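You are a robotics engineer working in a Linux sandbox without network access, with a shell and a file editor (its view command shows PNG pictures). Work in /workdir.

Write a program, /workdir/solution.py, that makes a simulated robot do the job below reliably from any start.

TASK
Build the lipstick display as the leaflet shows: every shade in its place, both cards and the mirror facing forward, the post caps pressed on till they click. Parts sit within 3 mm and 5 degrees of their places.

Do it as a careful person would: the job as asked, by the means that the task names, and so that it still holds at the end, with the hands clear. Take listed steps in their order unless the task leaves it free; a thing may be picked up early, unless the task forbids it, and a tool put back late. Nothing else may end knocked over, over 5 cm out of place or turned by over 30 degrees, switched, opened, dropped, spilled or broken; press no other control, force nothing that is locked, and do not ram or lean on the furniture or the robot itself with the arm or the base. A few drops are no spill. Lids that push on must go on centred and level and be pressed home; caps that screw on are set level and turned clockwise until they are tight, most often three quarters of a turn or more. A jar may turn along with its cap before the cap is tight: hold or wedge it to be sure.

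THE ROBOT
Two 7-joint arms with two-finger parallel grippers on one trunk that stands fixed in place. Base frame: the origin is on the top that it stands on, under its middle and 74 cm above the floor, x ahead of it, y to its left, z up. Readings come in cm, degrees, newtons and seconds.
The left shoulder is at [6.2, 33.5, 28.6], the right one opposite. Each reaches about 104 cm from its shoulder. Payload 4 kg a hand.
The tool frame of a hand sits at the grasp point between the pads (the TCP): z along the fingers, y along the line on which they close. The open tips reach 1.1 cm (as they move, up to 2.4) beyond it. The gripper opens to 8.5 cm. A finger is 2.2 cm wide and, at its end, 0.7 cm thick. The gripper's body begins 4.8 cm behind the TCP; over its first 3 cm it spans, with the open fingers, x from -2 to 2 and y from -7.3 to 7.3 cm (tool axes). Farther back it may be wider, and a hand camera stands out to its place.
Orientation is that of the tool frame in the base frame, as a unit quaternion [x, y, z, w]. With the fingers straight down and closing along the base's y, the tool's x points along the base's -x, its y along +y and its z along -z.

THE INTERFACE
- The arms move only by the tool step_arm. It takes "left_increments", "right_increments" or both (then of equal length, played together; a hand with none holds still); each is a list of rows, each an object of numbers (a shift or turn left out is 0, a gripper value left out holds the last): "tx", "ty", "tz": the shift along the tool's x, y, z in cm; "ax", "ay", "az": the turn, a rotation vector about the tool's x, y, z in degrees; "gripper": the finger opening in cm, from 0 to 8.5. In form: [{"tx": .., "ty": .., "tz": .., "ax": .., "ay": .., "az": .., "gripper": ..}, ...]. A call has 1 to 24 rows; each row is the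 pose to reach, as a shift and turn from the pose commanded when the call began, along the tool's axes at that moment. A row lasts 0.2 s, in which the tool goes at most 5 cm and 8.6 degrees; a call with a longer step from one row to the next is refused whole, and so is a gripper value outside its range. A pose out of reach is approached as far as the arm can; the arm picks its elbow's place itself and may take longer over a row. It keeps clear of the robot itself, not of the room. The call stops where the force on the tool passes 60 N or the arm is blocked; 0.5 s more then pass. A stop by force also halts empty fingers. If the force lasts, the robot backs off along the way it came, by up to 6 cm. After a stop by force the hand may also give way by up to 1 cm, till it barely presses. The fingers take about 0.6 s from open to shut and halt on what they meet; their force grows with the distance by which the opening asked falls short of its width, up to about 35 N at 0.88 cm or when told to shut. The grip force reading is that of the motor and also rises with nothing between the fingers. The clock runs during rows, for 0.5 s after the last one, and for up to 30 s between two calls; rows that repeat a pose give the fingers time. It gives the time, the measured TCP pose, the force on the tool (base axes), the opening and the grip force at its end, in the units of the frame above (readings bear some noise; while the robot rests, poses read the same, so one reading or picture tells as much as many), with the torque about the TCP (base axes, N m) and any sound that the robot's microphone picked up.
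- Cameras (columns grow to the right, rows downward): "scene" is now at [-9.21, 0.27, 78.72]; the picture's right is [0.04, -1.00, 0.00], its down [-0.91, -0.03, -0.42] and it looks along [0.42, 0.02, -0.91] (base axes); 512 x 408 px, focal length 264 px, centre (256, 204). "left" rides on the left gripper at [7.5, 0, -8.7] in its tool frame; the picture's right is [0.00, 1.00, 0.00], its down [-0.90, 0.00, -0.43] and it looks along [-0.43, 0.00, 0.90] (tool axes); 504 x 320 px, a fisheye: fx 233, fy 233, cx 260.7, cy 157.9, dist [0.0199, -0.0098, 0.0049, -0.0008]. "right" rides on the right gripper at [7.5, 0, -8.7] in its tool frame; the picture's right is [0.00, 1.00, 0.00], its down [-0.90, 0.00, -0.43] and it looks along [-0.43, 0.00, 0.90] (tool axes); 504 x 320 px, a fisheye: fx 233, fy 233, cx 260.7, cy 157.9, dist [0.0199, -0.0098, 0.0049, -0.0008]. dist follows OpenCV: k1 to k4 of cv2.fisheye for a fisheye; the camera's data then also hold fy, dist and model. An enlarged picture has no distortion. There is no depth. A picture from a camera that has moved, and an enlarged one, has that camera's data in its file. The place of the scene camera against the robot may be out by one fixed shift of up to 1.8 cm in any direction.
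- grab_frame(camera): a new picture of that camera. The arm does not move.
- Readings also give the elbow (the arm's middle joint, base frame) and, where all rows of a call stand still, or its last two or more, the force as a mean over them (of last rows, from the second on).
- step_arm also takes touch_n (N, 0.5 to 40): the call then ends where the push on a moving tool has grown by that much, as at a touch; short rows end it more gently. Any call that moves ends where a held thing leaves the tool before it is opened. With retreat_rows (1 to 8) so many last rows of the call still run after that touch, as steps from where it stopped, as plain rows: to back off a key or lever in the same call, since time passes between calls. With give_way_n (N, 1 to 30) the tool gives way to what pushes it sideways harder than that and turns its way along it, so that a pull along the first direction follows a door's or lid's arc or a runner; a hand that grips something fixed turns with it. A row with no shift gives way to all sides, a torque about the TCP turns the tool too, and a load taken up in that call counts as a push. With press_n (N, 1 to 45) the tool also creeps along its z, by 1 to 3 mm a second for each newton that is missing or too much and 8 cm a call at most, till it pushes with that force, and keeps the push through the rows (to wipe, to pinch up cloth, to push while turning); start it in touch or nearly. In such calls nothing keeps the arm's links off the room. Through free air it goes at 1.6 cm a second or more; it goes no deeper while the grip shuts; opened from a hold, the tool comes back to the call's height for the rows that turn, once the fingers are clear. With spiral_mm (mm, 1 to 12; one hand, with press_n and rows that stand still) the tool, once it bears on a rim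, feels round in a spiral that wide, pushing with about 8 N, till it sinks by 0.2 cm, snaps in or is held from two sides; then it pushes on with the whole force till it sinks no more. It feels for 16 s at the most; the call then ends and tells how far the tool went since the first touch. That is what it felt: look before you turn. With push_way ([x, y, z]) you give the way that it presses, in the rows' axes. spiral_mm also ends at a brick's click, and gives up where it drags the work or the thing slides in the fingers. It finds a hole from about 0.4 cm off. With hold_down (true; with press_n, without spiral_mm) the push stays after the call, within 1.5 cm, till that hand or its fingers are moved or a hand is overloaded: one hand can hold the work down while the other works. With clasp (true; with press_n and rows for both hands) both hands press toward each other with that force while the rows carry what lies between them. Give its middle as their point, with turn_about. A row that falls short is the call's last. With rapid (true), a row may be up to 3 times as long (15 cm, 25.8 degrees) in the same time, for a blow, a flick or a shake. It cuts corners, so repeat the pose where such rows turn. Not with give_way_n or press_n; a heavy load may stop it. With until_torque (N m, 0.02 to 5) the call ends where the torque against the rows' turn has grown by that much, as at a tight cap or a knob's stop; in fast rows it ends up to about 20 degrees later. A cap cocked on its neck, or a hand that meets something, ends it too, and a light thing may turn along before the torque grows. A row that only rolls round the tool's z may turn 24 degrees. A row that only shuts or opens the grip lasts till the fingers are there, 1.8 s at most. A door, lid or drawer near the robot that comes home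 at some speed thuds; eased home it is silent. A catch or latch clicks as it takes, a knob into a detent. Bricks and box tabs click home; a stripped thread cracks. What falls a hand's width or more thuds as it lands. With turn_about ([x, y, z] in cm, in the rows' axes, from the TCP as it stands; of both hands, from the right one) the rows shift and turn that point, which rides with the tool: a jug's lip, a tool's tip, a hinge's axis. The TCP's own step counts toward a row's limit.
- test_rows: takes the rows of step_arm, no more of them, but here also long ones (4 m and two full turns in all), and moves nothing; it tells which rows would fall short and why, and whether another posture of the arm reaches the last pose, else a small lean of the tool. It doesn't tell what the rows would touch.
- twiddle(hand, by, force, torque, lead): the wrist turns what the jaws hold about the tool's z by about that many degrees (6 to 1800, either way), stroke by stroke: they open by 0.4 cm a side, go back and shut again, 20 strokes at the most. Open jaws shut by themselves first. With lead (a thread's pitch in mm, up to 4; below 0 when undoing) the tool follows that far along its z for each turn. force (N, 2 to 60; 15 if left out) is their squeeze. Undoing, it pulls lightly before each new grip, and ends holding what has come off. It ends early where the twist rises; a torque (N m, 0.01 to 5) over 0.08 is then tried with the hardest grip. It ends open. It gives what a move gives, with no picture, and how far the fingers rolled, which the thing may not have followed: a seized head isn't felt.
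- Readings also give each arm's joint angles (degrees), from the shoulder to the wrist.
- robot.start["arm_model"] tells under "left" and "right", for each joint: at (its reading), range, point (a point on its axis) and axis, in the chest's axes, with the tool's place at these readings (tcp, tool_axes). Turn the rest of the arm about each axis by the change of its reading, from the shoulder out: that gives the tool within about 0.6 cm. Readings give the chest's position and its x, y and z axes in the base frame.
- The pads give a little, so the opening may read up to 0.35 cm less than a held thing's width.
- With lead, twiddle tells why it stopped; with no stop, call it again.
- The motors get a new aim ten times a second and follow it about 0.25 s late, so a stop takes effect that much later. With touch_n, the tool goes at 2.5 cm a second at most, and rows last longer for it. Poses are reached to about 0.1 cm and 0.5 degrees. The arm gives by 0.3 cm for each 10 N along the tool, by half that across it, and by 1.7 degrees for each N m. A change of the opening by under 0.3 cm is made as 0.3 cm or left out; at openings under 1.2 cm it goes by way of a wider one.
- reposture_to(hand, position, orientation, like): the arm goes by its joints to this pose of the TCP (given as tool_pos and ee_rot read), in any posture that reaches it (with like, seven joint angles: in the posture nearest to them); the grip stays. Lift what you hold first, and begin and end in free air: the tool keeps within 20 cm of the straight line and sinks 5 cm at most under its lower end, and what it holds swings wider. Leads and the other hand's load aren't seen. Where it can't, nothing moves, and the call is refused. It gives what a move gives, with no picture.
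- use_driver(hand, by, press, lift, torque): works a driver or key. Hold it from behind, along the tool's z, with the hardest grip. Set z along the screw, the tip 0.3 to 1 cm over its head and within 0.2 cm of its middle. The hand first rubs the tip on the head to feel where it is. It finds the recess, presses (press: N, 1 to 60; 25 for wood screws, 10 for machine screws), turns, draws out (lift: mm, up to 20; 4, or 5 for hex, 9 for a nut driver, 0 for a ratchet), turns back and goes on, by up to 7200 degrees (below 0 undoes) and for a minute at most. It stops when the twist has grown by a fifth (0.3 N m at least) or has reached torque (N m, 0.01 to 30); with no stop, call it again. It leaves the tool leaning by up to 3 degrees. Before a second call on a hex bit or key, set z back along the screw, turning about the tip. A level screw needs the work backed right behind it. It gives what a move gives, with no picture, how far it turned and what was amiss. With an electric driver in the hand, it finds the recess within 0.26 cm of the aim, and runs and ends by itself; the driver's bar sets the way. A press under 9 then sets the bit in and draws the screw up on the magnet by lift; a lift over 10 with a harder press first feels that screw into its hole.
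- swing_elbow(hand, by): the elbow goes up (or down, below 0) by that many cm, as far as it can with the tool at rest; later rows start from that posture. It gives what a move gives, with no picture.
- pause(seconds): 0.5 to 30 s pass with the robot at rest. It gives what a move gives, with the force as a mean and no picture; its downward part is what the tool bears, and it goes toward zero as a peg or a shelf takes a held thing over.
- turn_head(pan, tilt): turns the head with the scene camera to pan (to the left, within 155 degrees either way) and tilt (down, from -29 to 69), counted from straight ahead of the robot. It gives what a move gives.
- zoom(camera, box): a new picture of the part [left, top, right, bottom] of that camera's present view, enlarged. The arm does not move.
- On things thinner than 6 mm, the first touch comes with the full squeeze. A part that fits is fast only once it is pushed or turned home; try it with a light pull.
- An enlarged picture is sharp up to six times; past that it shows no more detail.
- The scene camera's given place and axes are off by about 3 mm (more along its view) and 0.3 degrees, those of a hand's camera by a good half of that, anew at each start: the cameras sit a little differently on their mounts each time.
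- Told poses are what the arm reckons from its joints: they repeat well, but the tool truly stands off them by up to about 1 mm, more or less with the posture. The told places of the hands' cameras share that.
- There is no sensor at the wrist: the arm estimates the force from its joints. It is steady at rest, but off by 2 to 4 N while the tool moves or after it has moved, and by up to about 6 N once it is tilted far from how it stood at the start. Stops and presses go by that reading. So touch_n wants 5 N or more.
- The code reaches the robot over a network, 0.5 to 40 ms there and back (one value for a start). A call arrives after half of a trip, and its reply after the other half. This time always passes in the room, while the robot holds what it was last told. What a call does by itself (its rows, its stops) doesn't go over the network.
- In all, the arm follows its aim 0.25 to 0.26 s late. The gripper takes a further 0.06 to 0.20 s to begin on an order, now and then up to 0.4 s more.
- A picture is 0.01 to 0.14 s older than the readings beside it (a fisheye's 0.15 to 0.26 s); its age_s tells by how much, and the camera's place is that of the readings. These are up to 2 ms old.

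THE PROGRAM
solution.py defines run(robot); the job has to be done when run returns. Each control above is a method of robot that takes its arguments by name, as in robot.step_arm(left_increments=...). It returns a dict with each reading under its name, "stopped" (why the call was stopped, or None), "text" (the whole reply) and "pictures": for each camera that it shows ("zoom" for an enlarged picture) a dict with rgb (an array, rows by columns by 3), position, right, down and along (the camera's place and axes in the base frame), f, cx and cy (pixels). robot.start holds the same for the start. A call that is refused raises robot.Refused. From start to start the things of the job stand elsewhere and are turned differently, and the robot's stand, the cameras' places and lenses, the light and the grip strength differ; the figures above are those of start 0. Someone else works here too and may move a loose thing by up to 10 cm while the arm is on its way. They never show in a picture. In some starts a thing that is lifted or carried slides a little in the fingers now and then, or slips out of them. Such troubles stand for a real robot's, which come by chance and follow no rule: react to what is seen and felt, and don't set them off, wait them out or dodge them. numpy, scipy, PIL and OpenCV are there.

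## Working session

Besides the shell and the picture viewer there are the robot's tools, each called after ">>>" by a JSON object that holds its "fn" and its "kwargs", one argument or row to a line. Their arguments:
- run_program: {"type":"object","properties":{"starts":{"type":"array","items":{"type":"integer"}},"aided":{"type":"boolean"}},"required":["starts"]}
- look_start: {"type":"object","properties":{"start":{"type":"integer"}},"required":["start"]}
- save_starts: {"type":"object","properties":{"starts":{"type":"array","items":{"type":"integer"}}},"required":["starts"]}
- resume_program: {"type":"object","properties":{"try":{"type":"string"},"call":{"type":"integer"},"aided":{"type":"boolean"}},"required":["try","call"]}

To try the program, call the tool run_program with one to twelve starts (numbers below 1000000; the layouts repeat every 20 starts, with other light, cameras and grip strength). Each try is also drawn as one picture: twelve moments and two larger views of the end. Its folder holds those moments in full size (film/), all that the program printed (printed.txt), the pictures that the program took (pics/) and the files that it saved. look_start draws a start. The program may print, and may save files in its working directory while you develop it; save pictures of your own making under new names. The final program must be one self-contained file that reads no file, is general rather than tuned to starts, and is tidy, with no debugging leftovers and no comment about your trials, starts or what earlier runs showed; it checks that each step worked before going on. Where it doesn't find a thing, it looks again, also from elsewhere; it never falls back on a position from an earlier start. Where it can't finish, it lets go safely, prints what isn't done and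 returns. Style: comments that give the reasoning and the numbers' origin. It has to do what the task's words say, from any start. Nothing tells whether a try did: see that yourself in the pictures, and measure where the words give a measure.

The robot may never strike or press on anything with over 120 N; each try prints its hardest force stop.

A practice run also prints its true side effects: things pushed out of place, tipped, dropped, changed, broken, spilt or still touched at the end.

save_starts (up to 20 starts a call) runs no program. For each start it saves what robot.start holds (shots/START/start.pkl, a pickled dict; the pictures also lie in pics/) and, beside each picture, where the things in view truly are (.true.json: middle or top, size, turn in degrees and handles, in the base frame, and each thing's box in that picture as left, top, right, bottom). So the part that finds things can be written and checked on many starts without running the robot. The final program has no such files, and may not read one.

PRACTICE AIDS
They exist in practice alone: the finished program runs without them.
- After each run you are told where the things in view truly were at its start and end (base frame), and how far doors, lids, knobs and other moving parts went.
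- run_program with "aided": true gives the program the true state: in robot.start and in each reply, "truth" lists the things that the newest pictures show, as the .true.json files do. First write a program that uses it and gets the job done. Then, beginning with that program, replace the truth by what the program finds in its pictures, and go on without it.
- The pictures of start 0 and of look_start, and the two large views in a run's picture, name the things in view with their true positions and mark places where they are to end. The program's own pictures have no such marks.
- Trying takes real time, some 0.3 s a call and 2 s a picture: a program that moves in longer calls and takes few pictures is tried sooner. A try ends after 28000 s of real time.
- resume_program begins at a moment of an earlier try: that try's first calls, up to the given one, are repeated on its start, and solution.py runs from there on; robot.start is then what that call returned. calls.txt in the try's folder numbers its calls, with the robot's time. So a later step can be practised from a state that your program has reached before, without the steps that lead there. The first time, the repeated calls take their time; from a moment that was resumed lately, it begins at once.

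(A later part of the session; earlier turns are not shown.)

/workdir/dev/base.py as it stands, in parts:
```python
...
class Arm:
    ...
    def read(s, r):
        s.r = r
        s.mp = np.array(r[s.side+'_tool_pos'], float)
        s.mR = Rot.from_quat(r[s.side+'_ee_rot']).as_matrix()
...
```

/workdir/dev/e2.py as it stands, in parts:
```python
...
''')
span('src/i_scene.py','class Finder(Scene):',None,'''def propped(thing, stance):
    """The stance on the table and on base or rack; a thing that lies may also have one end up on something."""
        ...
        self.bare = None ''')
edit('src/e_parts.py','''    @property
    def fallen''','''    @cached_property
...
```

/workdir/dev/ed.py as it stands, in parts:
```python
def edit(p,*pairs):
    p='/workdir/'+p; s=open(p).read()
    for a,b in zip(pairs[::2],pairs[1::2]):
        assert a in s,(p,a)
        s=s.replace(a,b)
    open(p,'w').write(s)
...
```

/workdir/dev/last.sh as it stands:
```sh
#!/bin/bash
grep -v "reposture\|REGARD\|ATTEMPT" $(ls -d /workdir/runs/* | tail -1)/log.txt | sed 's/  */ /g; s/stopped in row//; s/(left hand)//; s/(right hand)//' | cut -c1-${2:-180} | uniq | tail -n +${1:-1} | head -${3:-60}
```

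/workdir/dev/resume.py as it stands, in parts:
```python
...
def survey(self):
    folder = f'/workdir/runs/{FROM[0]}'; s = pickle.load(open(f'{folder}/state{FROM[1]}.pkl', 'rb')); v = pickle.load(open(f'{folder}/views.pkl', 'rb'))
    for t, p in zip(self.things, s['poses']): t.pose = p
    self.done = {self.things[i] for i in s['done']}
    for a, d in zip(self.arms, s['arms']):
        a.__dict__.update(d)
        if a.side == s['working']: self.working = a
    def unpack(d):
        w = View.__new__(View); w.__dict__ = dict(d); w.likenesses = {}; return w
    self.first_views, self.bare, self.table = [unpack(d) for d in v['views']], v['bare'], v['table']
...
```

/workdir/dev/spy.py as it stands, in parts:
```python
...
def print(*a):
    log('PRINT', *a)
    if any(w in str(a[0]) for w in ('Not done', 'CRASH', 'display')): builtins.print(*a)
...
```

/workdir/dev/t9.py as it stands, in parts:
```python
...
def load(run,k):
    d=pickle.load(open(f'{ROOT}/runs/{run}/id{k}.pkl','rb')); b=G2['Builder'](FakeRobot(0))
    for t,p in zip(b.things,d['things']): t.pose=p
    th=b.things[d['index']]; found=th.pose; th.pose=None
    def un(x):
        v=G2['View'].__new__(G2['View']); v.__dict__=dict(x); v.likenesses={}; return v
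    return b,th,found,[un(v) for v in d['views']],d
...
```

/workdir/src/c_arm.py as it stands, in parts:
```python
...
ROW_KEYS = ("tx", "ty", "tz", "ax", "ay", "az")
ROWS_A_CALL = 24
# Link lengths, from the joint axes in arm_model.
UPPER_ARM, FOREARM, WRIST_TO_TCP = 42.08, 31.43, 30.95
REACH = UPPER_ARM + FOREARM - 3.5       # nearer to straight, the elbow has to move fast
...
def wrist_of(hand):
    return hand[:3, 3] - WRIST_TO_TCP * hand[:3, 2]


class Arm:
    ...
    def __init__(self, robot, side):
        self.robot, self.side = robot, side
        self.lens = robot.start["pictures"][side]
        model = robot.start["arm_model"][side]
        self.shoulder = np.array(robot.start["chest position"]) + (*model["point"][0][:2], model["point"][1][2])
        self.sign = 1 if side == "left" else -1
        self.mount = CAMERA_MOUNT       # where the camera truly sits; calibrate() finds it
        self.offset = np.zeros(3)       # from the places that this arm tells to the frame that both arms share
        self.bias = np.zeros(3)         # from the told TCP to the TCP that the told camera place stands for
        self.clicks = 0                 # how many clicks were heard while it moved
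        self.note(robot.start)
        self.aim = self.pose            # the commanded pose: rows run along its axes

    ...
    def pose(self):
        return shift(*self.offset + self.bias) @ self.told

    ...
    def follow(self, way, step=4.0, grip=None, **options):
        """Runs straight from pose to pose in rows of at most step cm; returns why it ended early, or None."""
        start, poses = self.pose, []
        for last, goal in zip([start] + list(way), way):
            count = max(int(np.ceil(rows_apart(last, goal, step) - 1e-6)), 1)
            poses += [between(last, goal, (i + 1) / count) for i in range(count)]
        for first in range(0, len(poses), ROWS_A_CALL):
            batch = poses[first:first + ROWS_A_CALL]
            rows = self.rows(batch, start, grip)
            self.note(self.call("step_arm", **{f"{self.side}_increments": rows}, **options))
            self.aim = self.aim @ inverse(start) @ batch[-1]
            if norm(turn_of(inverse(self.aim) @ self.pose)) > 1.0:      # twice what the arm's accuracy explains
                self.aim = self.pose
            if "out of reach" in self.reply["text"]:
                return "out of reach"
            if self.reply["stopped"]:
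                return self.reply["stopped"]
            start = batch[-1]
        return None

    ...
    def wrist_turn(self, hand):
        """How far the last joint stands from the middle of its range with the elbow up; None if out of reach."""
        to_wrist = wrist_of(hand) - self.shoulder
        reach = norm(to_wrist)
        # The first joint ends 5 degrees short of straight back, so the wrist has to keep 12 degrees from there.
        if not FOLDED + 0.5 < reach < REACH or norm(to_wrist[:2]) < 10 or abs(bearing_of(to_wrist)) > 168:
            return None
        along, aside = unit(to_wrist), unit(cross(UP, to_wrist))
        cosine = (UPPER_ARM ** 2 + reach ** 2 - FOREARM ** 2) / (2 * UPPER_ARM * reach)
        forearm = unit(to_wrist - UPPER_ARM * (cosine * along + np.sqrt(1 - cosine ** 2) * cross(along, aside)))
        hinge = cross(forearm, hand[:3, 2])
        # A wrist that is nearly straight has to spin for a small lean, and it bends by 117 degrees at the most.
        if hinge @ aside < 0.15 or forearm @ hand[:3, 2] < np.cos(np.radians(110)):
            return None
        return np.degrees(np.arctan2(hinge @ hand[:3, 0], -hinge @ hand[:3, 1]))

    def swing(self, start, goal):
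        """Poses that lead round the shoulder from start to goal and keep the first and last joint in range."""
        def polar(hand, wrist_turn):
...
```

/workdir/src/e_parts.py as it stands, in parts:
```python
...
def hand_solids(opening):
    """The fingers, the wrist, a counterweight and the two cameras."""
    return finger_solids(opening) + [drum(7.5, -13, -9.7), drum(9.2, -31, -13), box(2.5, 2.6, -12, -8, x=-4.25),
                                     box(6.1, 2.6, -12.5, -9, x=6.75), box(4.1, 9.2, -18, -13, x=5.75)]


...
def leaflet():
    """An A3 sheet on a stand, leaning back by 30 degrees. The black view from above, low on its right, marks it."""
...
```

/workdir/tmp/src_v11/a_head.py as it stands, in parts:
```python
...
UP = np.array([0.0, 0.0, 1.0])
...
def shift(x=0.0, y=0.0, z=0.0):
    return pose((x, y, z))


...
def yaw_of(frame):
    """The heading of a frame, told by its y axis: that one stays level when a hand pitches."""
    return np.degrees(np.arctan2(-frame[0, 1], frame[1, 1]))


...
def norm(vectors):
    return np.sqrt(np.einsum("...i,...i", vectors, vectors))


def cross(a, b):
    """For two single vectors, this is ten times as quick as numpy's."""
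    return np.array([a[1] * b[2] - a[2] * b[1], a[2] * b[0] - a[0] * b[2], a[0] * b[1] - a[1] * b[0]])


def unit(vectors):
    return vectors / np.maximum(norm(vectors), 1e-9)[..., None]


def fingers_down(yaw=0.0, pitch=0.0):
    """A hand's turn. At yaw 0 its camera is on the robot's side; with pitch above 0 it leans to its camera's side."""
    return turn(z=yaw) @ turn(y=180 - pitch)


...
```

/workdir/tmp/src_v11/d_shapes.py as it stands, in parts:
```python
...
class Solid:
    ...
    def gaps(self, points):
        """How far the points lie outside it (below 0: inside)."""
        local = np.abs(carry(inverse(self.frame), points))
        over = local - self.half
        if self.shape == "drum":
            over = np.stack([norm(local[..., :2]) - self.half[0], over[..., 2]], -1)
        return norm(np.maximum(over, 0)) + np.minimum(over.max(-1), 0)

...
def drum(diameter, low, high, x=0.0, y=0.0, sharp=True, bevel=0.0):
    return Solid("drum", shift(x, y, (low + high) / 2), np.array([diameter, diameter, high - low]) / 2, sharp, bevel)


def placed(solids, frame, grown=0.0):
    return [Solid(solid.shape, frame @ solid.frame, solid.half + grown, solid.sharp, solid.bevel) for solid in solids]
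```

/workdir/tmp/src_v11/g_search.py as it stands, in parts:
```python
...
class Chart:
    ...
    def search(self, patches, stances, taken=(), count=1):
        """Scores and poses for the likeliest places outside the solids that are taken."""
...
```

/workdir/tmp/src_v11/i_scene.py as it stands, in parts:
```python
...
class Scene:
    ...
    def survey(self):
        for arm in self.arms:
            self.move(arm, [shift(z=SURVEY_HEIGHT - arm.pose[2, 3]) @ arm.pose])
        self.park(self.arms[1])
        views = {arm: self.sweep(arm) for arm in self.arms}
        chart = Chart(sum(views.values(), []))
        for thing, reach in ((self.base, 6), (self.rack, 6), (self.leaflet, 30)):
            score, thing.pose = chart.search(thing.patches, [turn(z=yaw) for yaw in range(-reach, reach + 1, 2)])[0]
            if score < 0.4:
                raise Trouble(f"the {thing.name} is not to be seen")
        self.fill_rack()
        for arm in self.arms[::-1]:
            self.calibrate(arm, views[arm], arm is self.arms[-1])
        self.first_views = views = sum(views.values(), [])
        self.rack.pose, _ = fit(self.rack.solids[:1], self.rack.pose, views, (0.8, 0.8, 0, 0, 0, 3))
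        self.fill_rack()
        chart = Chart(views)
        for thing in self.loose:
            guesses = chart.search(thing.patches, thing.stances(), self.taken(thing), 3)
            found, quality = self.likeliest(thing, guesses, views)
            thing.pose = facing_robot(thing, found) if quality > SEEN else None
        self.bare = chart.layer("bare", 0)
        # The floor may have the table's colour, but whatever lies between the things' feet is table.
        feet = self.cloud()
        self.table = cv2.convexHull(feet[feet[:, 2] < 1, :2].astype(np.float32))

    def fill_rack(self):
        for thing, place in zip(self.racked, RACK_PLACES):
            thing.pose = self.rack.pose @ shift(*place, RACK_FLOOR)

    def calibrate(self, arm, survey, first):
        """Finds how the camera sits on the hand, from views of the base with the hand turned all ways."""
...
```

```bash
cd /workdir; dev/last.sh 1 190 300 | grep -v "sight\|regard\|look_again\|CIRCLE\|IDENT\|'touch_n': 8" | head -60
```

```text
[0 0s] PLAN pink gloss [ 27.09 -32.16 0. ] yaw 14.8 tilt 0.0 -> right pick yaw -165 to [29. 5. 3.] 0 put yaw 180 lean 10 cost 3.8
[23 680s] step r 1 {} pos [ 27.42 -32.22 8.1 ] F [ 0.5 -0.2 0.8] [0. 0.01 0.18] w 1.88 42.0 | 
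[25 681s] fit#2 take pink gloss d [-0.01 -0.01 0. ] [0. 0. 0.] q 0.88 TRUE gap [ 0.06 -0.09 0. ] tilt 0 yaw -75.0
[27 683s] step r 5 {} pos [ 26.19 -32.22 10.15] F [ 1.9 -1.7 0.8] [0.28 0.24 0.17] w 1.88 41.9 | right hand out of reach, approached as far as the arm can: row 2 (row 2: joint 4 at its end (
[31 688s] step r 1 {} pos [ 26.18 -32.22 15.21] F [-1.4 -0.3 -0.1] [ 0.01 -0.32 -0.02] w 0.0 33.7 | 
[31 688s] NOTE dropped pink gloss [ 27.24 -32.18 7.18] yaw 15.4 tilt 9.5
[32 689s] PRINT Trouble: the pink gloss has slipped out of the fingers.
[57 713s] FIND pink gloss [ 27.5 -32.53 0.11] yaw 16.0 tilt 0.0 TRUE gap [ 0.1 -0.07 -0.11] tilt 0 yaw -73.0 [([27.6, -32.6, 3.9], 0)]
[57 713s] PLAN pink gloss [ 27.5 -32.53 0.11] yaw 16.0 tilt 0.0 -> right pick yaw -164 to [29. 5. 3.] 0 put yaw 180 lean 10 cost 3.8
[72 730s] step r 1 {} pos [ 27.91 -32.6 8.22] F [-0.7 -1. 0.4] [ 0.13 -0.01 0.23] w 1.92 41.6 | 
[74 731s] fit#5 take pink gloss d [ 0.05 -0.06 0. ] [0. 0. 0.] q 0.73 TRUE gap [-0.07 -0.12 -0.11] tilt 0 yaw -71.0
[91 756s] step r 10 {'touch_n': 6} pos [29.32 5. 12.8 ] F [-0.8 -0.6 0.8] [ 0.21 -0.34 0.18] w 1.92 42.0 | 
[92 758s] step r 10 {'touch_n': 6} pos [29.39 5.03 11.63] F [ 1. -0.9 1.2] [ 0.09 -0.03 0.27] w 1.92 42.0 |  9 : TOUCH 
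[94 759s] PRINT pink gloss foot at [0.08 0.05 0.11] 0.11
[98 763s] PLAN red lipstick [40.25 -7.74 0. ] yaw -0.0 tilt 0.0 -> left pick yaw 165 to [24. 8. 1.] 0 put yaw 120 lean 10 cost 2.4
[122 797s] step l 1 {} pos [40.53 -7.99 7.19] F [1.7 0.4 2. ] [-0.14 0.31 0.21] w 2.08 41.2 | 
[124 798s] fit#19 take red lipstick d [-0.02 -0.04 0. ] [0. 0. 0.] q 0.76 TRUE gap [ 0.19 -0.07 -0.05] tilt 1 yaw 140.0
[130 805s] step l 1 {} pos [36.92 -8.41 12.84] F [ 7. -3.5 3.7] [0.05 0.81 0.24] w 0.0 32.1 | 
[130 805s] NOTE dropped red lipstick [40.06 -8.23 6.35] yaw 167.5 tilt 27.6
[131 807s] PRINT Trouble: the red lipstick has slipped out of the fingers.
[363 1021s] FIND red lipstick [51.69 4.37 1.15] yaw 142.1 tilt 90.6 TRUE gap [ 0.19 -0.21 -0.11] tilt 90 yaw -128.0 [([49.0, 6.4, 1.0], 90)]
[363 1021s] NOTE forced drag red lipstick [51.69 4.37 1.15] yaw 142.1 tilt 90.6
[374 1038s] step l 20 {'touch_n': 6} pos [47.61 7.45 4.35] F [1.5 1.5 3.4] [-0.27 0.15 -0.01] w 1.32 0.8 |  17 : TOUCH 
[375 1041s] step l 16 {'press_n': 6} pos [50.61 7.4 4.33] F [0.3 1.1 5.2] [-0.47 0.27 0.12] w 1.36 1.5 | 
[376 1043s] PRINT Trouble: the red lipstick lay out of the fingers' reach and has been drawn aside.
[401 1060s] FIND red lipstick [54.76 4.29 1.15] yaw 142.2 tilt 91.8 TRUE gap [ 0.22 -0.02 -0.04] tilt 90 yaw -127.0 [([52.1, 6.5, 1.0], 90)]
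[401 1060s] PLAN red lipstick [54.76 4.29 1.15] yaw 142.2 tilt 91.8 -> right pick yaw 142 to [42. 0. 0.] 0 put yaw -90 lean 45 cost 2.8
[429 1103s] step r 1 {} pos [49.63 8.29 2.6 ] F [1.2 0.4 1.5] [0.15 0.49 0.18] w 2.04 41.7 | 
[431 1104s] fit#24 take red lipstick d [-0.06 0.01 0. ] [0. 0. 0.] q 0.61 TRUE gap [ 0.19 -0.2 -0.04] tilt 90 yaw -126.0
[432 1106s] PRINT Trouble: the right arm finds no free way.
[442 1117s] step r 24 {'touch_n': 6} pos [49.65 8.39 2.6 ] F [-0.1 0. 2.1] [0.14 0.08 0.3 ] w 2.04 42.1 |  13 : TOUCH 
[446 1122s] PLAN red lipstick [54.78 4.41 1.15] yaw 142.1 tilt 91.8 -> right pick yaw 142 to [42. 0. 0.] 0 put yaw 180 lean 45 cost 3.6
[447 1122s] PLAN red lipstick [54.78 4.41 1.15] yaw 142.1 tilt 91.8 -> right pick yaw -38 to [42. 0. 0.] 0 put yaw -30 lean 60 cost 7.1
[448 1122s] PLAN red lipstick [54.78 4.41 1.15] yaw 142.1 tilt 91.8 -> right pick yaw 142 to [42. 0. 0.] 0 put yaw 180 lean 45 cost 3.6
[449 1122s] PLAN red lipstick [54.78 4.41 1.15] yaw 142.1 tilt 91.8 -> right pick yaw -38 to [42. 0. 0.] 0 put yaw -30 lean 60 cost 7.1
[450 1122s] PLAN red lipstick [54.78 4.41 1.15] yaw 142.1 tilt 91.8 -> right pick yaw 142 to [42. 5. 0.] 0 put yaw 150 lean 60 cost 2.6
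[469 1141s] step r 1 {} pos [50.14 7.91 2.77] F [ 0.5 -0.5 1.4] [0.13 0.24 0.34] w 2.04 41.7 | 
[471 1142s] fit#32 take red lipstick d [0.07 0.01 0. ] [0. 0. 0.] q 0.64 TRUE gap [ 0.16 -0.18 -0.04] tilt 90 yaw -128.0
[477 1151s] step r 4 {} pos [43.69 3.99 9.35] F [-0.7 -0.6 2.2] [-0.16 -0.28 0.05] w 2.04 42.4 | the right forearm leant on something, up to 5 N 
[480 1153s] step r 1 {} pos [44.07 4.5 8.07] F [-0.1 1. 2.1] [-0.27 -0.28 0.16] w 2.04 42.1 | the right forearm leant on something, up to 36 N / hardest press of base, trunk or arm so far: 4
[481 1156s] step r 24 {'touch_n': 6} pos [44.42 4.8 7.57] F [-0.7 0.7 0.2] [-0.24 -0.24 0.13] w 2.04 41.3 | the right forearm leant on something, up to 53 N / hardest press of base, trunk or
[481 1156s] PRINT Trouble: the red lipstick does not touch down.
[482 1158s] step r 5 {} pos [44.4 4.66 12.38] F [ 0.6 1.2 -0.7] [-0.14 0.01 0.08] w 2.04 41.8 | the right forearm leant on something, up to 9 N / hardest press of base, trunk or arm so far: 
[484 1159s] step r 1 {} pos [44.36 4.76 16. ] F [ 1.3 -0.2 -0.3] [0.05 0.04 0.13] w 2.04 42.2 | hardest press of base, trunk or arm so far: 72 N 
[485 1162s] step r 16 {} pos [50.15 7.98 12.97] F [-0.9 -0.4 1.8] [-0.11 0.02 0.12] w 2.04 41.2 | hardest press of base, trunk or arm so far: 72 N 
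[487 1165s] step r 4 {} pos [50.04 7.98 6.24] F [-0.5 -0.3 1.9] [0.06 0.05 0.29] w 2.04 41.7 | hardest press of base, trunk or arm so far: 72 N 
[490 1167s] step r 1 {} pos [50.05 8.09 3.87] F [ 0.6 -0.4 1.2] [0.16 0.19 0.22] w 2.04 42.2 | hardest press of base, trunk or arm so far: 72 N 
[491 1170s] step r 24 {'touch_n': 6} pos [49.97 8.11 2.84] F [-0.4 -0.2 2.1] [0.04 0.05 0.22] w 2.04 41.5 | hardest press of base, trunk or arm so far: 72 N /  16 : TOUCH 
[492 1172s] step r 1 {} pos [49.95 8.01 2.81] F [-0.1 0.1 0.8] [-0.1 0.02 0.17] w 2.6 0.0 | hardest press of base, trunk or arm so far: 72 N 
[493 1174s] step r 7 {} pos [50. 8.04 9.82] F [0.4 0.1 0.7] [ 0.04 0.01 -0.21] w 2.6 0.0 | hardest press of base, trunk or arm so far: 72 N 
[495 1175s] PLAN red lipstick [54.52 4.32 1.15] yaw 140.9 tilt 91.8 -> right pick yaw 141 to [42. 0. 0.] 0 put yaw -90 lean 45 cost 2.8
[498 1176s] step r 1 {} pos [49.96 8.01 12.04] F [ 0.4 -0.3 0.7] [0.31 0.12 0.09] w 2.6 0.1 | hardest press of base, trunk or arm so far: 72 N 
[499 1177s] step r 2 {} pos [49.52 8.41 12.41] F [1. 0.1 1.7] [0.03 0.09 0.06] w 4.12 0.1 | hardest press of base, trunk or arm so far: 72 N 
[501 1179s] step r 2 {} pos [49.57 8.33 12.39] F [0.7 0.1 2. ] [-0.02 0.26 0.06] w 4.12 0.1 | hardest press of base, trunk or arm so far: 72 N 
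[505 1182s] step r 1 {} pos [49.56 8.33 12.39] F [ 0.6 -0.5 1.8] [-0.07 0.23 0.12] w 4.12 0.0 | hardest press of base, trunk or arm so far: 72 N 
[509 1187s] step r 1 {} pos [49.56 8.39 6.03] F [ 0.3 -0.2 1.8] [0.14 0.16 0.22] w 4.12 0.1 | hardest press of base, trunk or arm so far: 72 N 
[513 1191s] step r 1 {} pos [49.59 8.31 2.62] F [1.4 0.3 2.1] [0.11 0.32 0.13] w 4.12 0.0 | hardest press of base, trunk or arm so far: 72 N 
[514 1192s] step r 1 {} pos [49.59 8.31 2.62] F [1.4 0.3 1.9] [0.11 0.3 0.12] w 2.04 42.8 | hardest press of base, trunk or arm so far: 72 N 
[516 1193s] fit#45 take red lipstick d [0.01 0.06 0. ] [0. 0. 0.] q 0.61 TRUE gap [ 0.21 -0.13 -0.04] tilt 90 yaw -129.0
[517 1195s] step r 5 {} pos [49.58 8.33 5.63] F [1.6 0.6 0.1] [-0.01 0.2 -0.22] w 2.04 41.2 | hardest press of base, trunk or arm so far: 72 N 
```

```bash
cd /workdir; grep -h "leant" runs/0[3-5]*/log.txt | wc -l; grep -l "leant" runs/*/log.txt; grep "leant" runs/059_start46/log.txt | cut -c1-420 | head -3; cat > dev/t10.py <<'E'
import pickle,glob
exec(''.join(open(f).read() for f in sorted(glob.glob('/workdir/src/*.py'))))
np.set_printoptions(precision=1,suppress=True)
s=pickle.load(open('/workdir/runs/035_start46/state571.pkl','rb'))
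L=leaflet(); L.pose=s['poses'][3]; print(L.pose[:3,3],yaw_of(L.pose))
sh=np.array([6.2,-33.5,28.6])
for tcp in ([43.69,3.99,9.35],[44.42,4.8,7.57]):
  for sign in (1,-1):
    hand=shift(*tcp)@fingers_down(150,60*sign); w=wrist_of(hand)
    to=w-sh; r=norm(to); along=unit(to); aside=unit(cross(UP,to)); c=(UPPER_ARM**2+r*r-FOREARM**2)/(2*UPPER_ARM*r)
    e=sh+UPPER_ARM*(c*along+np.sqrt(1-c*c)*cross(along,aside))
    S=placed(L.solids,L.pose)[0]
    print(tcp,sign,'wrist',w,'elbow',e,'gaps to leaflet',np.array([S.gaps(w+(e-w)*k) for k in np.linspace(0,1,7)]))
E
python3 dev/t10.py
```

```text
4
runs/020_start8/log.txt
runs/059_start46/log.txt
[477 1151s]  step r 4 {} pos [43.69  3.99  9.35] F [-0.7 -0.6  2.2] [-0.16 -0.28  0.05] w 2.04 42.4 | the right forearm leant on something, up to 5 N 
[480 1153s]  step r 1 {} pos [44.07  4.5   8.07] F [-0.1  1.   2.1] [-0.27 -0.28  0.16] w 2.04 42.1 | the right forearm leant on something, up to 36 N / hardest press of base, trunk or arm so far: 42 N 
[481 1156s]  step r 24 {'touch_n': 6} pos [44.42  4.8   7.57] F [-0.7  0.7  0.2] [-0.24 -0.24  0.13] w 2.04 41.3 | the right forearm leant on something, up to 53 N / hardest press of base, trunk or arm so far: 72 N / stopped in row 15 (right hand): the arm was blocked (forearm on something outside) 
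[ 46.8 -37.8   0. ] 10.0
[43.69, 3.99, 9.35] 1 wrist [66.9 -9.4 24.8] elbow [ 43.  -18.9  42.9] gaps to leaflet [ 8.4  4.6  4.3  7.3 11.9 16.9 21.9]
[43.69, 3.99, 9.35] -1 wrist [20.5 17.4 24.8] elbow [15.8  0.8 51.1] gaps to leaflet [45.  45.  45.3 46.  47.  48.4 50.2]
[44.42, 4.8, 7.57] 1 wrist [67.6 -8.6 23. ] elbow [ 43.5 -18.4  40.7] gaps to leaflet [ 9.8  5.1  3.2  5.2  9.9 14.9 20. ]
[44.42, 4.8, 7.57] -1 wrist [21.2 18.2 23. ] elbow [16.4  1.7 49.3] gaps to leaflet [44.7 44.5 44.7 45.2 46.2 47.5 49.1]
```

View /workdir/runs/059_start46/film.png

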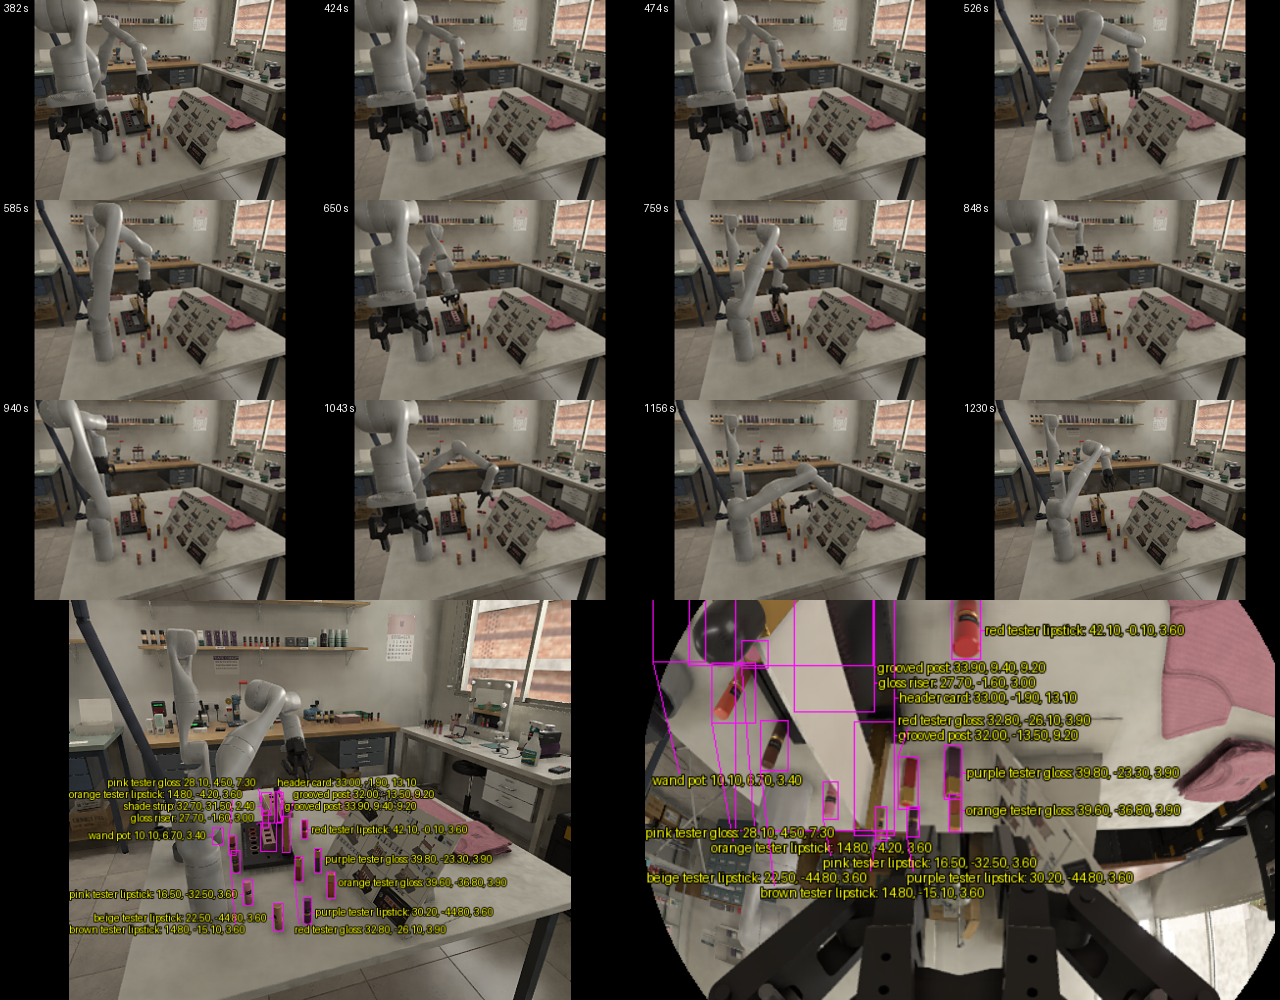

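```bash
cd /workdir/dev; cat > e_tmp.py <<'E'
from ed import *
edit('src/c_arm.py',
'''        self.clicks = 0                 # how many clicks were heard while it moved
''','''        self.clicks = 0                 # how many clicks were heard while it moved
        self.obstacles = []             # solids so tall that the forearm may meet them
''',
'''            if "out of reach" in self.reply["text"]:
                return "out of reach"
            if self.reply["stopped"]:
                return self.reply["stopped"]
''','''            if reason := next((words for words in MISHAPS if words in self.reply["text"]), self.reply["stopped"]):
                return reason
''',
'''ROWS_A_CALL = 24
''','''ROWS_A_CALL = 24
MISHAPS = ("out of reach", "leant on something")        # a reply may tell of these though the call was not stopped
''',
'''        if hinge @ aside < 0.15 or forearm @ hand[:3, 2] < np.cos(np.radians(110)):
            return None
''','''        if hinge @ aside < 0.15 or forearm @ hand[:3, 2] < np.cos(np.radians(110)):
            return None
        axis = wrist_of(hand) - np.outer(np.linspace(0, FOREARM, 8), forearm)
        if any(solid.gaps(axis).min() < 7 for solid in self.obstacles):     # the forearm's radius is 4.5 cm
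            return None
''')
edit('src/e_parts.py', "drum(9.2, -31, -13)", "drum(9.2, -35.5, -13)")
edit('src/i_scene.py', '''        self.fill_rack()
        for arm in self.arms[::-1]:
            self.calibrate(''', '''        self.fill_rack()
        for arm in self.arms[::-1]:
            arm.obstacles = placed(self.leaflet.solids, self.leaflet.pose)
            self.calibrate(''')
edit('dev/resume.py', "        a.__dict__.update(d)\n", "        a.__dict__.update(d); a.obstacles = placed(self.leaflet.solids, self.leaflet.pose)\n")
E
python3 e_tmp.py; cat dry.py | head -70; time ./all.sh 0
```

```text
# dry run of the planning on stored layouts, with no robot:  python dry.py seed_count layouts...
from sv import *
import time, itertools
from dataclasses import replace
G['print']=lambda *a:None
G['fit']=lambda solids,frame,*a:(frame,1)
class FakeRobot:
    class Refused(Exception): pass
    def __init__(s,n): s.start=pickle.load(open(f'{ROOT}/shots/0/start.pkl','rb'))
def fake(arm):
    arm.told=arm.pose
    def follow(way,step=4,grip=None,**o):
        for h in way:
            w=arm.wrist_turn(h); arm.told=h
            if w is not None: arm.reply[arm.side+'_joint angles']=[0]*6+[-arm.sign*w]
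        if grip is not None: arm.reply[arm.side+'_grip_width']=grip or arm.want
        arm.reply['stopped']=None; return None
    arm.reply=dict(arm.reply); arm.follow=follow; arm.rest=lambda *a:None; arm.reaches=lambda way:all(arm.wrist_turn(h) is not None for h in way[-1:]); arm.look_round=lambda:[]; arm.call=lambda *a,**k:None; arm.note=lambda r:None
    def press(*a,**k): arm.clicks+=1
    arm.touch=lambda g,*a:(follow([g]),True)[1]; arm.press=press; arm.raise_elbow=lambda:None; arm.want=0
class Dry(Builder):
    def look_at(s,arm,*a):
        v=type('V',(),{})(); v.hand=arm.pose; return v
    def settle(s,thing,guess,*a,**k): return guess,1
    def identify(s,*a): return True
    def circle_round(s,*a): return []
    def regard(s): return True
    def sight(s,place,*a): return place
    def level_out(s,*a): pass
    def overhang(s): return 0
    def check_hold(s): pass
    def sink(s,aim,depth): s.hold.arm.follow([s.hold.hand_at(aim)]); return True
    def take(s,thing,plan):
        plan.arm.want=plan.grasp.width; s.line+=f" {plan.arm.side[0]}{180-tilt_of(plan.grasp.hand):.0f}:{plan.cost:.0f}"; s.takes+=1; super().take(thing,plan)
def setup(n,seed=0):
    b=Dry(FakeRobot(0)); [fake(a) for a in b.arms]; b.line=''; b.takes=0
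    big=pickle.load(open(f'{ROOT}/tmp/big{n}.pkl','rb')); sm=pickle.load(open(f'{ROOT}/tmp/small{n}.pkl','rb'))
    b.base.pose,b.rack.pose,b.leaflet.pose=big['base'],big['rack'],big['leaflet']; b.fill_rack()
    for t in b.loose: t.pose=sm[t.name+str(int(t is b.caps[1]))]
    f=f'{ROOT}/tmp/bare{n}.npy'
    if not os.path.exists(f): np.save(f,Chart([v for s,v in survey(n)[0]],TABLE_LOW,TABLE_HIGH).layer('bare',0))
    b.bare=np.load(f)
    rng=np.random.default_rng(seed); b0=[replace(t) for t in b.things]
    for t in b.loose if seed else ():
        for _ in range(30):
            a=rng.uniform(0,2*np.pi); P=shift(*rng.uniform(3,10)*np.array([np.cos(a),np.sin(a)]))@t.pose@turn(z=rng.uniform(-20,20))
            if clearance(t.solids,shift(z=.2)@P,b.cloud(t),2.1)>2 and -8<P[0,3]<60 and abs(P[1,3])<68: t.pose=P; break
    feet=cloud_of(b0); b.table=cv2.convexHull(feet[feet[:,2]<1,:2].astype('float32'))
    for a in b.arms: a.follow([shift(z=36-a.pose[2,3])@a.pose]); b.working=None; b.park(a)
    return b
if __name__=='__main__':
  for seed in map(int,sys.argv[1].split(',')):
    for n in map(int,sys.argv[2:]):
        t0=time.time(); b=setup(n,seed)
        def pr(t): b.line+=f' [{t}]'
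        G['print']=pr; b.survey=lambda:None; b.build()
        miss=[t.name for t in b.racked+b.loose if t not in b.done]
        if miss: b.line+=f' [MISSING {miss}]'
        if b.takes>19: b.line+=f' [takes {b.takes}]'
        print(n,seed,b.line if os.environ.get('V') else ''.join(__import__('re').findall(r'\[.*?\]',b.line)),round(time.time()-t0),flush=True)
4 0 [Trouble: the left arm finds no free way.][takes 21] 70
6 0 [takes 20] 7
9 0 [takes 20] 14
13 0 [takes 20] 8
19 0 [takes 20] 6
15 clean
real	2m4.810s
user	3m18.973s
sys	0m0.188s
```

```bash
cd /workdir/dev; sed -i "s/^    for t in b.loose: t.pose=sm\[/    for a in b.arms: a.obstacles=placed(b.leaflet.solids,b.leaflet.pose)\n&/" dry.py; head -20 sv.py; export OMP_NUM_THREADS=1; V=1 python3 dry.py 0 4 & sleep 3; sed -i 's/drum(9.2, -35.5, -13)/drum(9.2, -31, -13)/' ../src/e_parts.py; (V=1 python3 dry.py 0 4 | sed 's/^/OLD /') & sleep 3; sed -i 's/drum(9.2, -31, -13)/drum(9.2, -35.5, -13)/' ../src/e_parts.py; wait; grep -n "drum(9.2" ../src/e_parts.py
```

```text
import pickle,glob,sys,os,json
import numpy as np, cv2
from PIL import Image
ROOT='/workdir'
def lib():
    g={}
    for f in sorted(glob.glob(ROOT+'/src/*.py')):
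        exec(compile(open(f).read(),f,'exec'),g)
    return g
G=lib(); globals().update({k:v for k,v in G.items() if not k.startswith('__')})
def unpack(d):
    v=View.__new__(View); v.__dict__=dict(d); v.likenesses={}; return v
def survey(n):
    f=glob.glob(f'{ROOT}/runs/0{"09" if n<10 else "10"}_start{n}/survey.pkl')[0]
    d=pickle.load(open(f,'rb')); T=[]
    for s,v,t in d:
        for o in t or []:
            if not any(o['name']==p['name'] and np.hypot(*np.subtract(o['centre'],p['centre'])[:2])<.5 for p in T): T.append(o)
    return [(s,unpack(v)) for s,v,t in d],T
def u8(im): return np.clip(im,0,255).astype('uint8')
OLD 4 0  l0:2 l20:3 l0:2 r0:3 r0:3 l0:5 r30:3 l10:5 r0:4 l0:4 r10:5 l20:5 r0:3 r10:3 r20:2 r20:3 l30:5 r10:3 l20:5 [Trouble: the left arm finds no free way.] r20:2 l20:5 [takes 21] 26
4 0  l0:2 l20:3 l0:2 r0:3 r0:3 l0:5 r30:3 l10:5 r0:4 l0:4 r10:5 l20:5 r0:3 r10:3 r20:2 r20:3 l30:5 r10:3 l20:5 [Trouble: the left arm finds no free way.] r20:2 r30:5 [takes 21] 73
30:    return finger_solids(opening) + [drum(7.5, -13, -9.7), drum(9.2, -35.5, -13), box(2.5, 2.6, -12, -8, x=-4.25),
```

```bash
cd /workdir; cat src/*.py > tmp/all.py; awk 'length>120 {print FILENAME":"FNR": "$0}' src/*.py; grep -n "print(" src/*.py | cut -c1-110; python3 - <<'E'
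import ast,re,collections
s=open('tmp/all.py').read(); t=ast.parse(s)
names=collections.Counter(re.findall(r'[A-Za-z_]\w*',re.sub(r'""".*?"""|#[^\n]*','',s,flags=re.S)))
print([n for n,c in names.items() if c==1 and (re.search(r'def %s\b|class %s\b|^%s\b|self\.%s\b *=|, %s\b[^\n]* = '%(n,n,n,n,n),s,re.M))])
for f in ast.walk(t):
    if isinstance(f,ast.FunctionDef):
        used={n.id for n in ast.walk(f) if isinstance(n,ast.Name) and isinstance(n.ctx,ast.Load)}
        st={n.id for n in ast.walk(f) if isinstance(n,ast.Name) and isinstance(n.ctx,ast.Store)}|{a.arg for a in f.args.args}
        if st-used-{'_','self'}: print(f.name,st-used-{'_','self'})
E
```

```text
src/c_arm.py:169:         return [shift(*self.shoulder[:2]) @ turn(z=bearing) @ shift(radius, 0, z) @ fingers_down(yaw - bearing) @ turn(*lean)
src/d_shapes.py:94:         steps = [np.linspace(-1, 1, int(np.ceil(2 * half / spacing)) + 1 + (self.shape == "drum")) for half in self.half]
src/e_parts.py:129:         return [turn(z=yaw) @ frame for frame in frames for yaw in (yaws if self.period or abs(frame[2, 2]) < 0.5 else [0])]
src/e_parts.py:201:     return Thing("post cap", solids, top, grasps(2.4, [0], [0.25], [0]) + grasps(2.4, [0], [0.65], (20, -20, 30, 40, 50)),
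src/e_parts.py:221:     return Thing("gloss riser", [box(4, 17, 0, RISER_TOP)] + [box(2.04, 2.04, RISER_TOP, RISER_TOP, y=y) for y in holes],
src/e_parts.py:263:                  tells=[Patch("rose", lattice([0.4 * side], (-1.5, 0, 1.5), (7.7, 9.2, 10.7)), side > 0) for side in (1, -1)])
src/e_parts.py:284:     return Thing("rack", [box(11, 25, 0, RACK_TOP), *bolts] + [box(0.42, 21.9, RACK_TOP, RACK_TOP, x) for x in (4.3, -4.3)],
src/e_parts.py:296:                  [Patch("dark", on_sheet(across, (1.75, 7.5))), Patch("dark", on_sheet((-18.8, -7.8), (2.9, 4.6, 6.35))),
src/g_search.py:40:             misfit = ((tint @ hue - strength) / (0.02 + 0.15 * strength)) ** 2 + (np.log(light / model.max()) / 0.2) ** 2 \
src/g_search.py:104:                 found.append((float(best[cell]), shift(*self.places[cell]) @ stances[scores[:, cell[0], cell[1]].argmax()]))
src/g_search.py:149:             rows, columns = np.clip(np.rint((starts - chart.low) / Chart.CELL).astype(int) - reach, 0, windows.shape[1] - 1).T
src/h_plan.py:107:         if any(high[2, 3] > low[2, 3] + GROOVE + 0.5 and not free(high, 0.1) for low, high in ((start, first), (goal, last))):
src/h_plan.py:112:             if all(arm.wrist_turn(hand) is not None and lowest(solids, hand) > OVER_PARTS and free(hand) for hand in way):
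src/h_plan.py:136:     lows = np.array([next(low for low in itertools.count(hand[2, 3], -1) if not free(shift(z=low - 1 - hand[2, 3]) @ hand))
src/i_scene.py:15:     return sorted((view for view in views if view.holds(view.pixels(place))), key=lambda view: norm(view.eye - place))[:3]
src/i_scene.py:48:         return carry(self.pose, self.thing.corners)[:, 2].max() - lowest(finger_solids(round(self.width, 1)), self.arm.pose)
src/i_scene.py:200:             if strain(arm, hand, WIDE, self.cloud()) < 4 and clearance(hand_solids(WIDE), hand, self.cloud(), 2.5) > 2.2 \
src/i_scene.py:291:         return [solid for other in [self.body] + self.racked + self.loose if other is not thing and other.pose is not None
src/i_scene.py:309:         found = sorted(scan(thing.solids, stances, views, spot, self.parts_in_view(thing, 0.1)), key=lambda guess: -guess[0])
src/i_scene.py:312:         found = [(score, self.as_printed(thing, frame, views)) for score, frame in list(itertools.compress(found, free))[:60]]
src/i_scene.py:325:         """Takes the pose near one of the frames that the views bear out, if there is one, and tells whether there is."""
src/j_handler.py:15:     """The heights over a grasp from which the hand looks at a thing: over all parts, just over this one, and round it."""
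src/j_handler.py:126:             print(hold.thing.name, "levelled at", (inverse(beside) @ hold.pose)[:3, 3].round(2), round(self.overhang(), 2), round(hold.overlap, 2))
src/j_handler.py:181:         arm.squeeze(float(np.clip(width + LET_GO, 1.3, WIDE)))      # under 1.2 cm the fingers go by way of a wider opening
src/j_handler.py:207:                 and self.bare[tuple(cells.T)].mean() > 0.6 and clearance(thing.solids, shift(z=1) @ frame, cloud, 3.1) > 3
src/j_handler.py:237:                 return self.let_go(self.lower(home, RACK_TOP - RACK_FLOOR) if in_rack and place is home else self.touch_down(place))
src/j_handler.py:255:     for (pitch, roll), yaw in itertools.product(((0, 0), (20, 0), (-20, 0), (0, 20), (0, -20), (40, 0), (-40, 0)), QUARTERS):
src/j_handler.py:280:         """Of choices that each end with a list of poses for the hand, those that an arm can follow, the easiest first."""
src/j_handler.py:296:         spots = [skin[norm((skin - spot)[:, :2]) < 0.5] for spot in carry(thing.pose, thing.middle + shares * thing.size)]
src/j_handler.py:300:             gaps = [clearance(thing.solids, shift(*share * step[:2], 0.2) @ thing.pose, above) for share in np.linspace(0, 1, 7)]
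src/j_handler.py:302:             hands = fingertips_on(borne if min(gaps) > min(gaps[0], 0.1) - 0.1 else [], bearing_of(thing.pose[:3, axes[0]]))
src/j_handler.py:318:             return any(strain(arm, shift(*step) @ thing.pose @ spin @ grasp.hand, min(grasp.width + 2, WIDE), cloud) < np.inf
src/k_job.py:81:         yield {gloss: partial(self.into_riser, hole=hole) for gloss, hole in zip(self.glosses, RISER_HOLES)}, [self.riser]
src/j_handler.py:126:            print(hold.thing.name, "levelled at", (inverse(beside) @ hold.pose)[:3, 3].ro
src/j_handler.py:148:                print(hold.thing.name, "foot at", (inverse(level(aim)) @ hold.pose)[:3, 3
src/k_job.py:92:            print(f"Trouble: {trouble}.")
src/k_job.py:129:        print(f"Trouble: {trouble}.")
src/k_job.py:131:    print(f"Not done: {', '.join(missing)}." if missing else "The display is built.")
['run']
```

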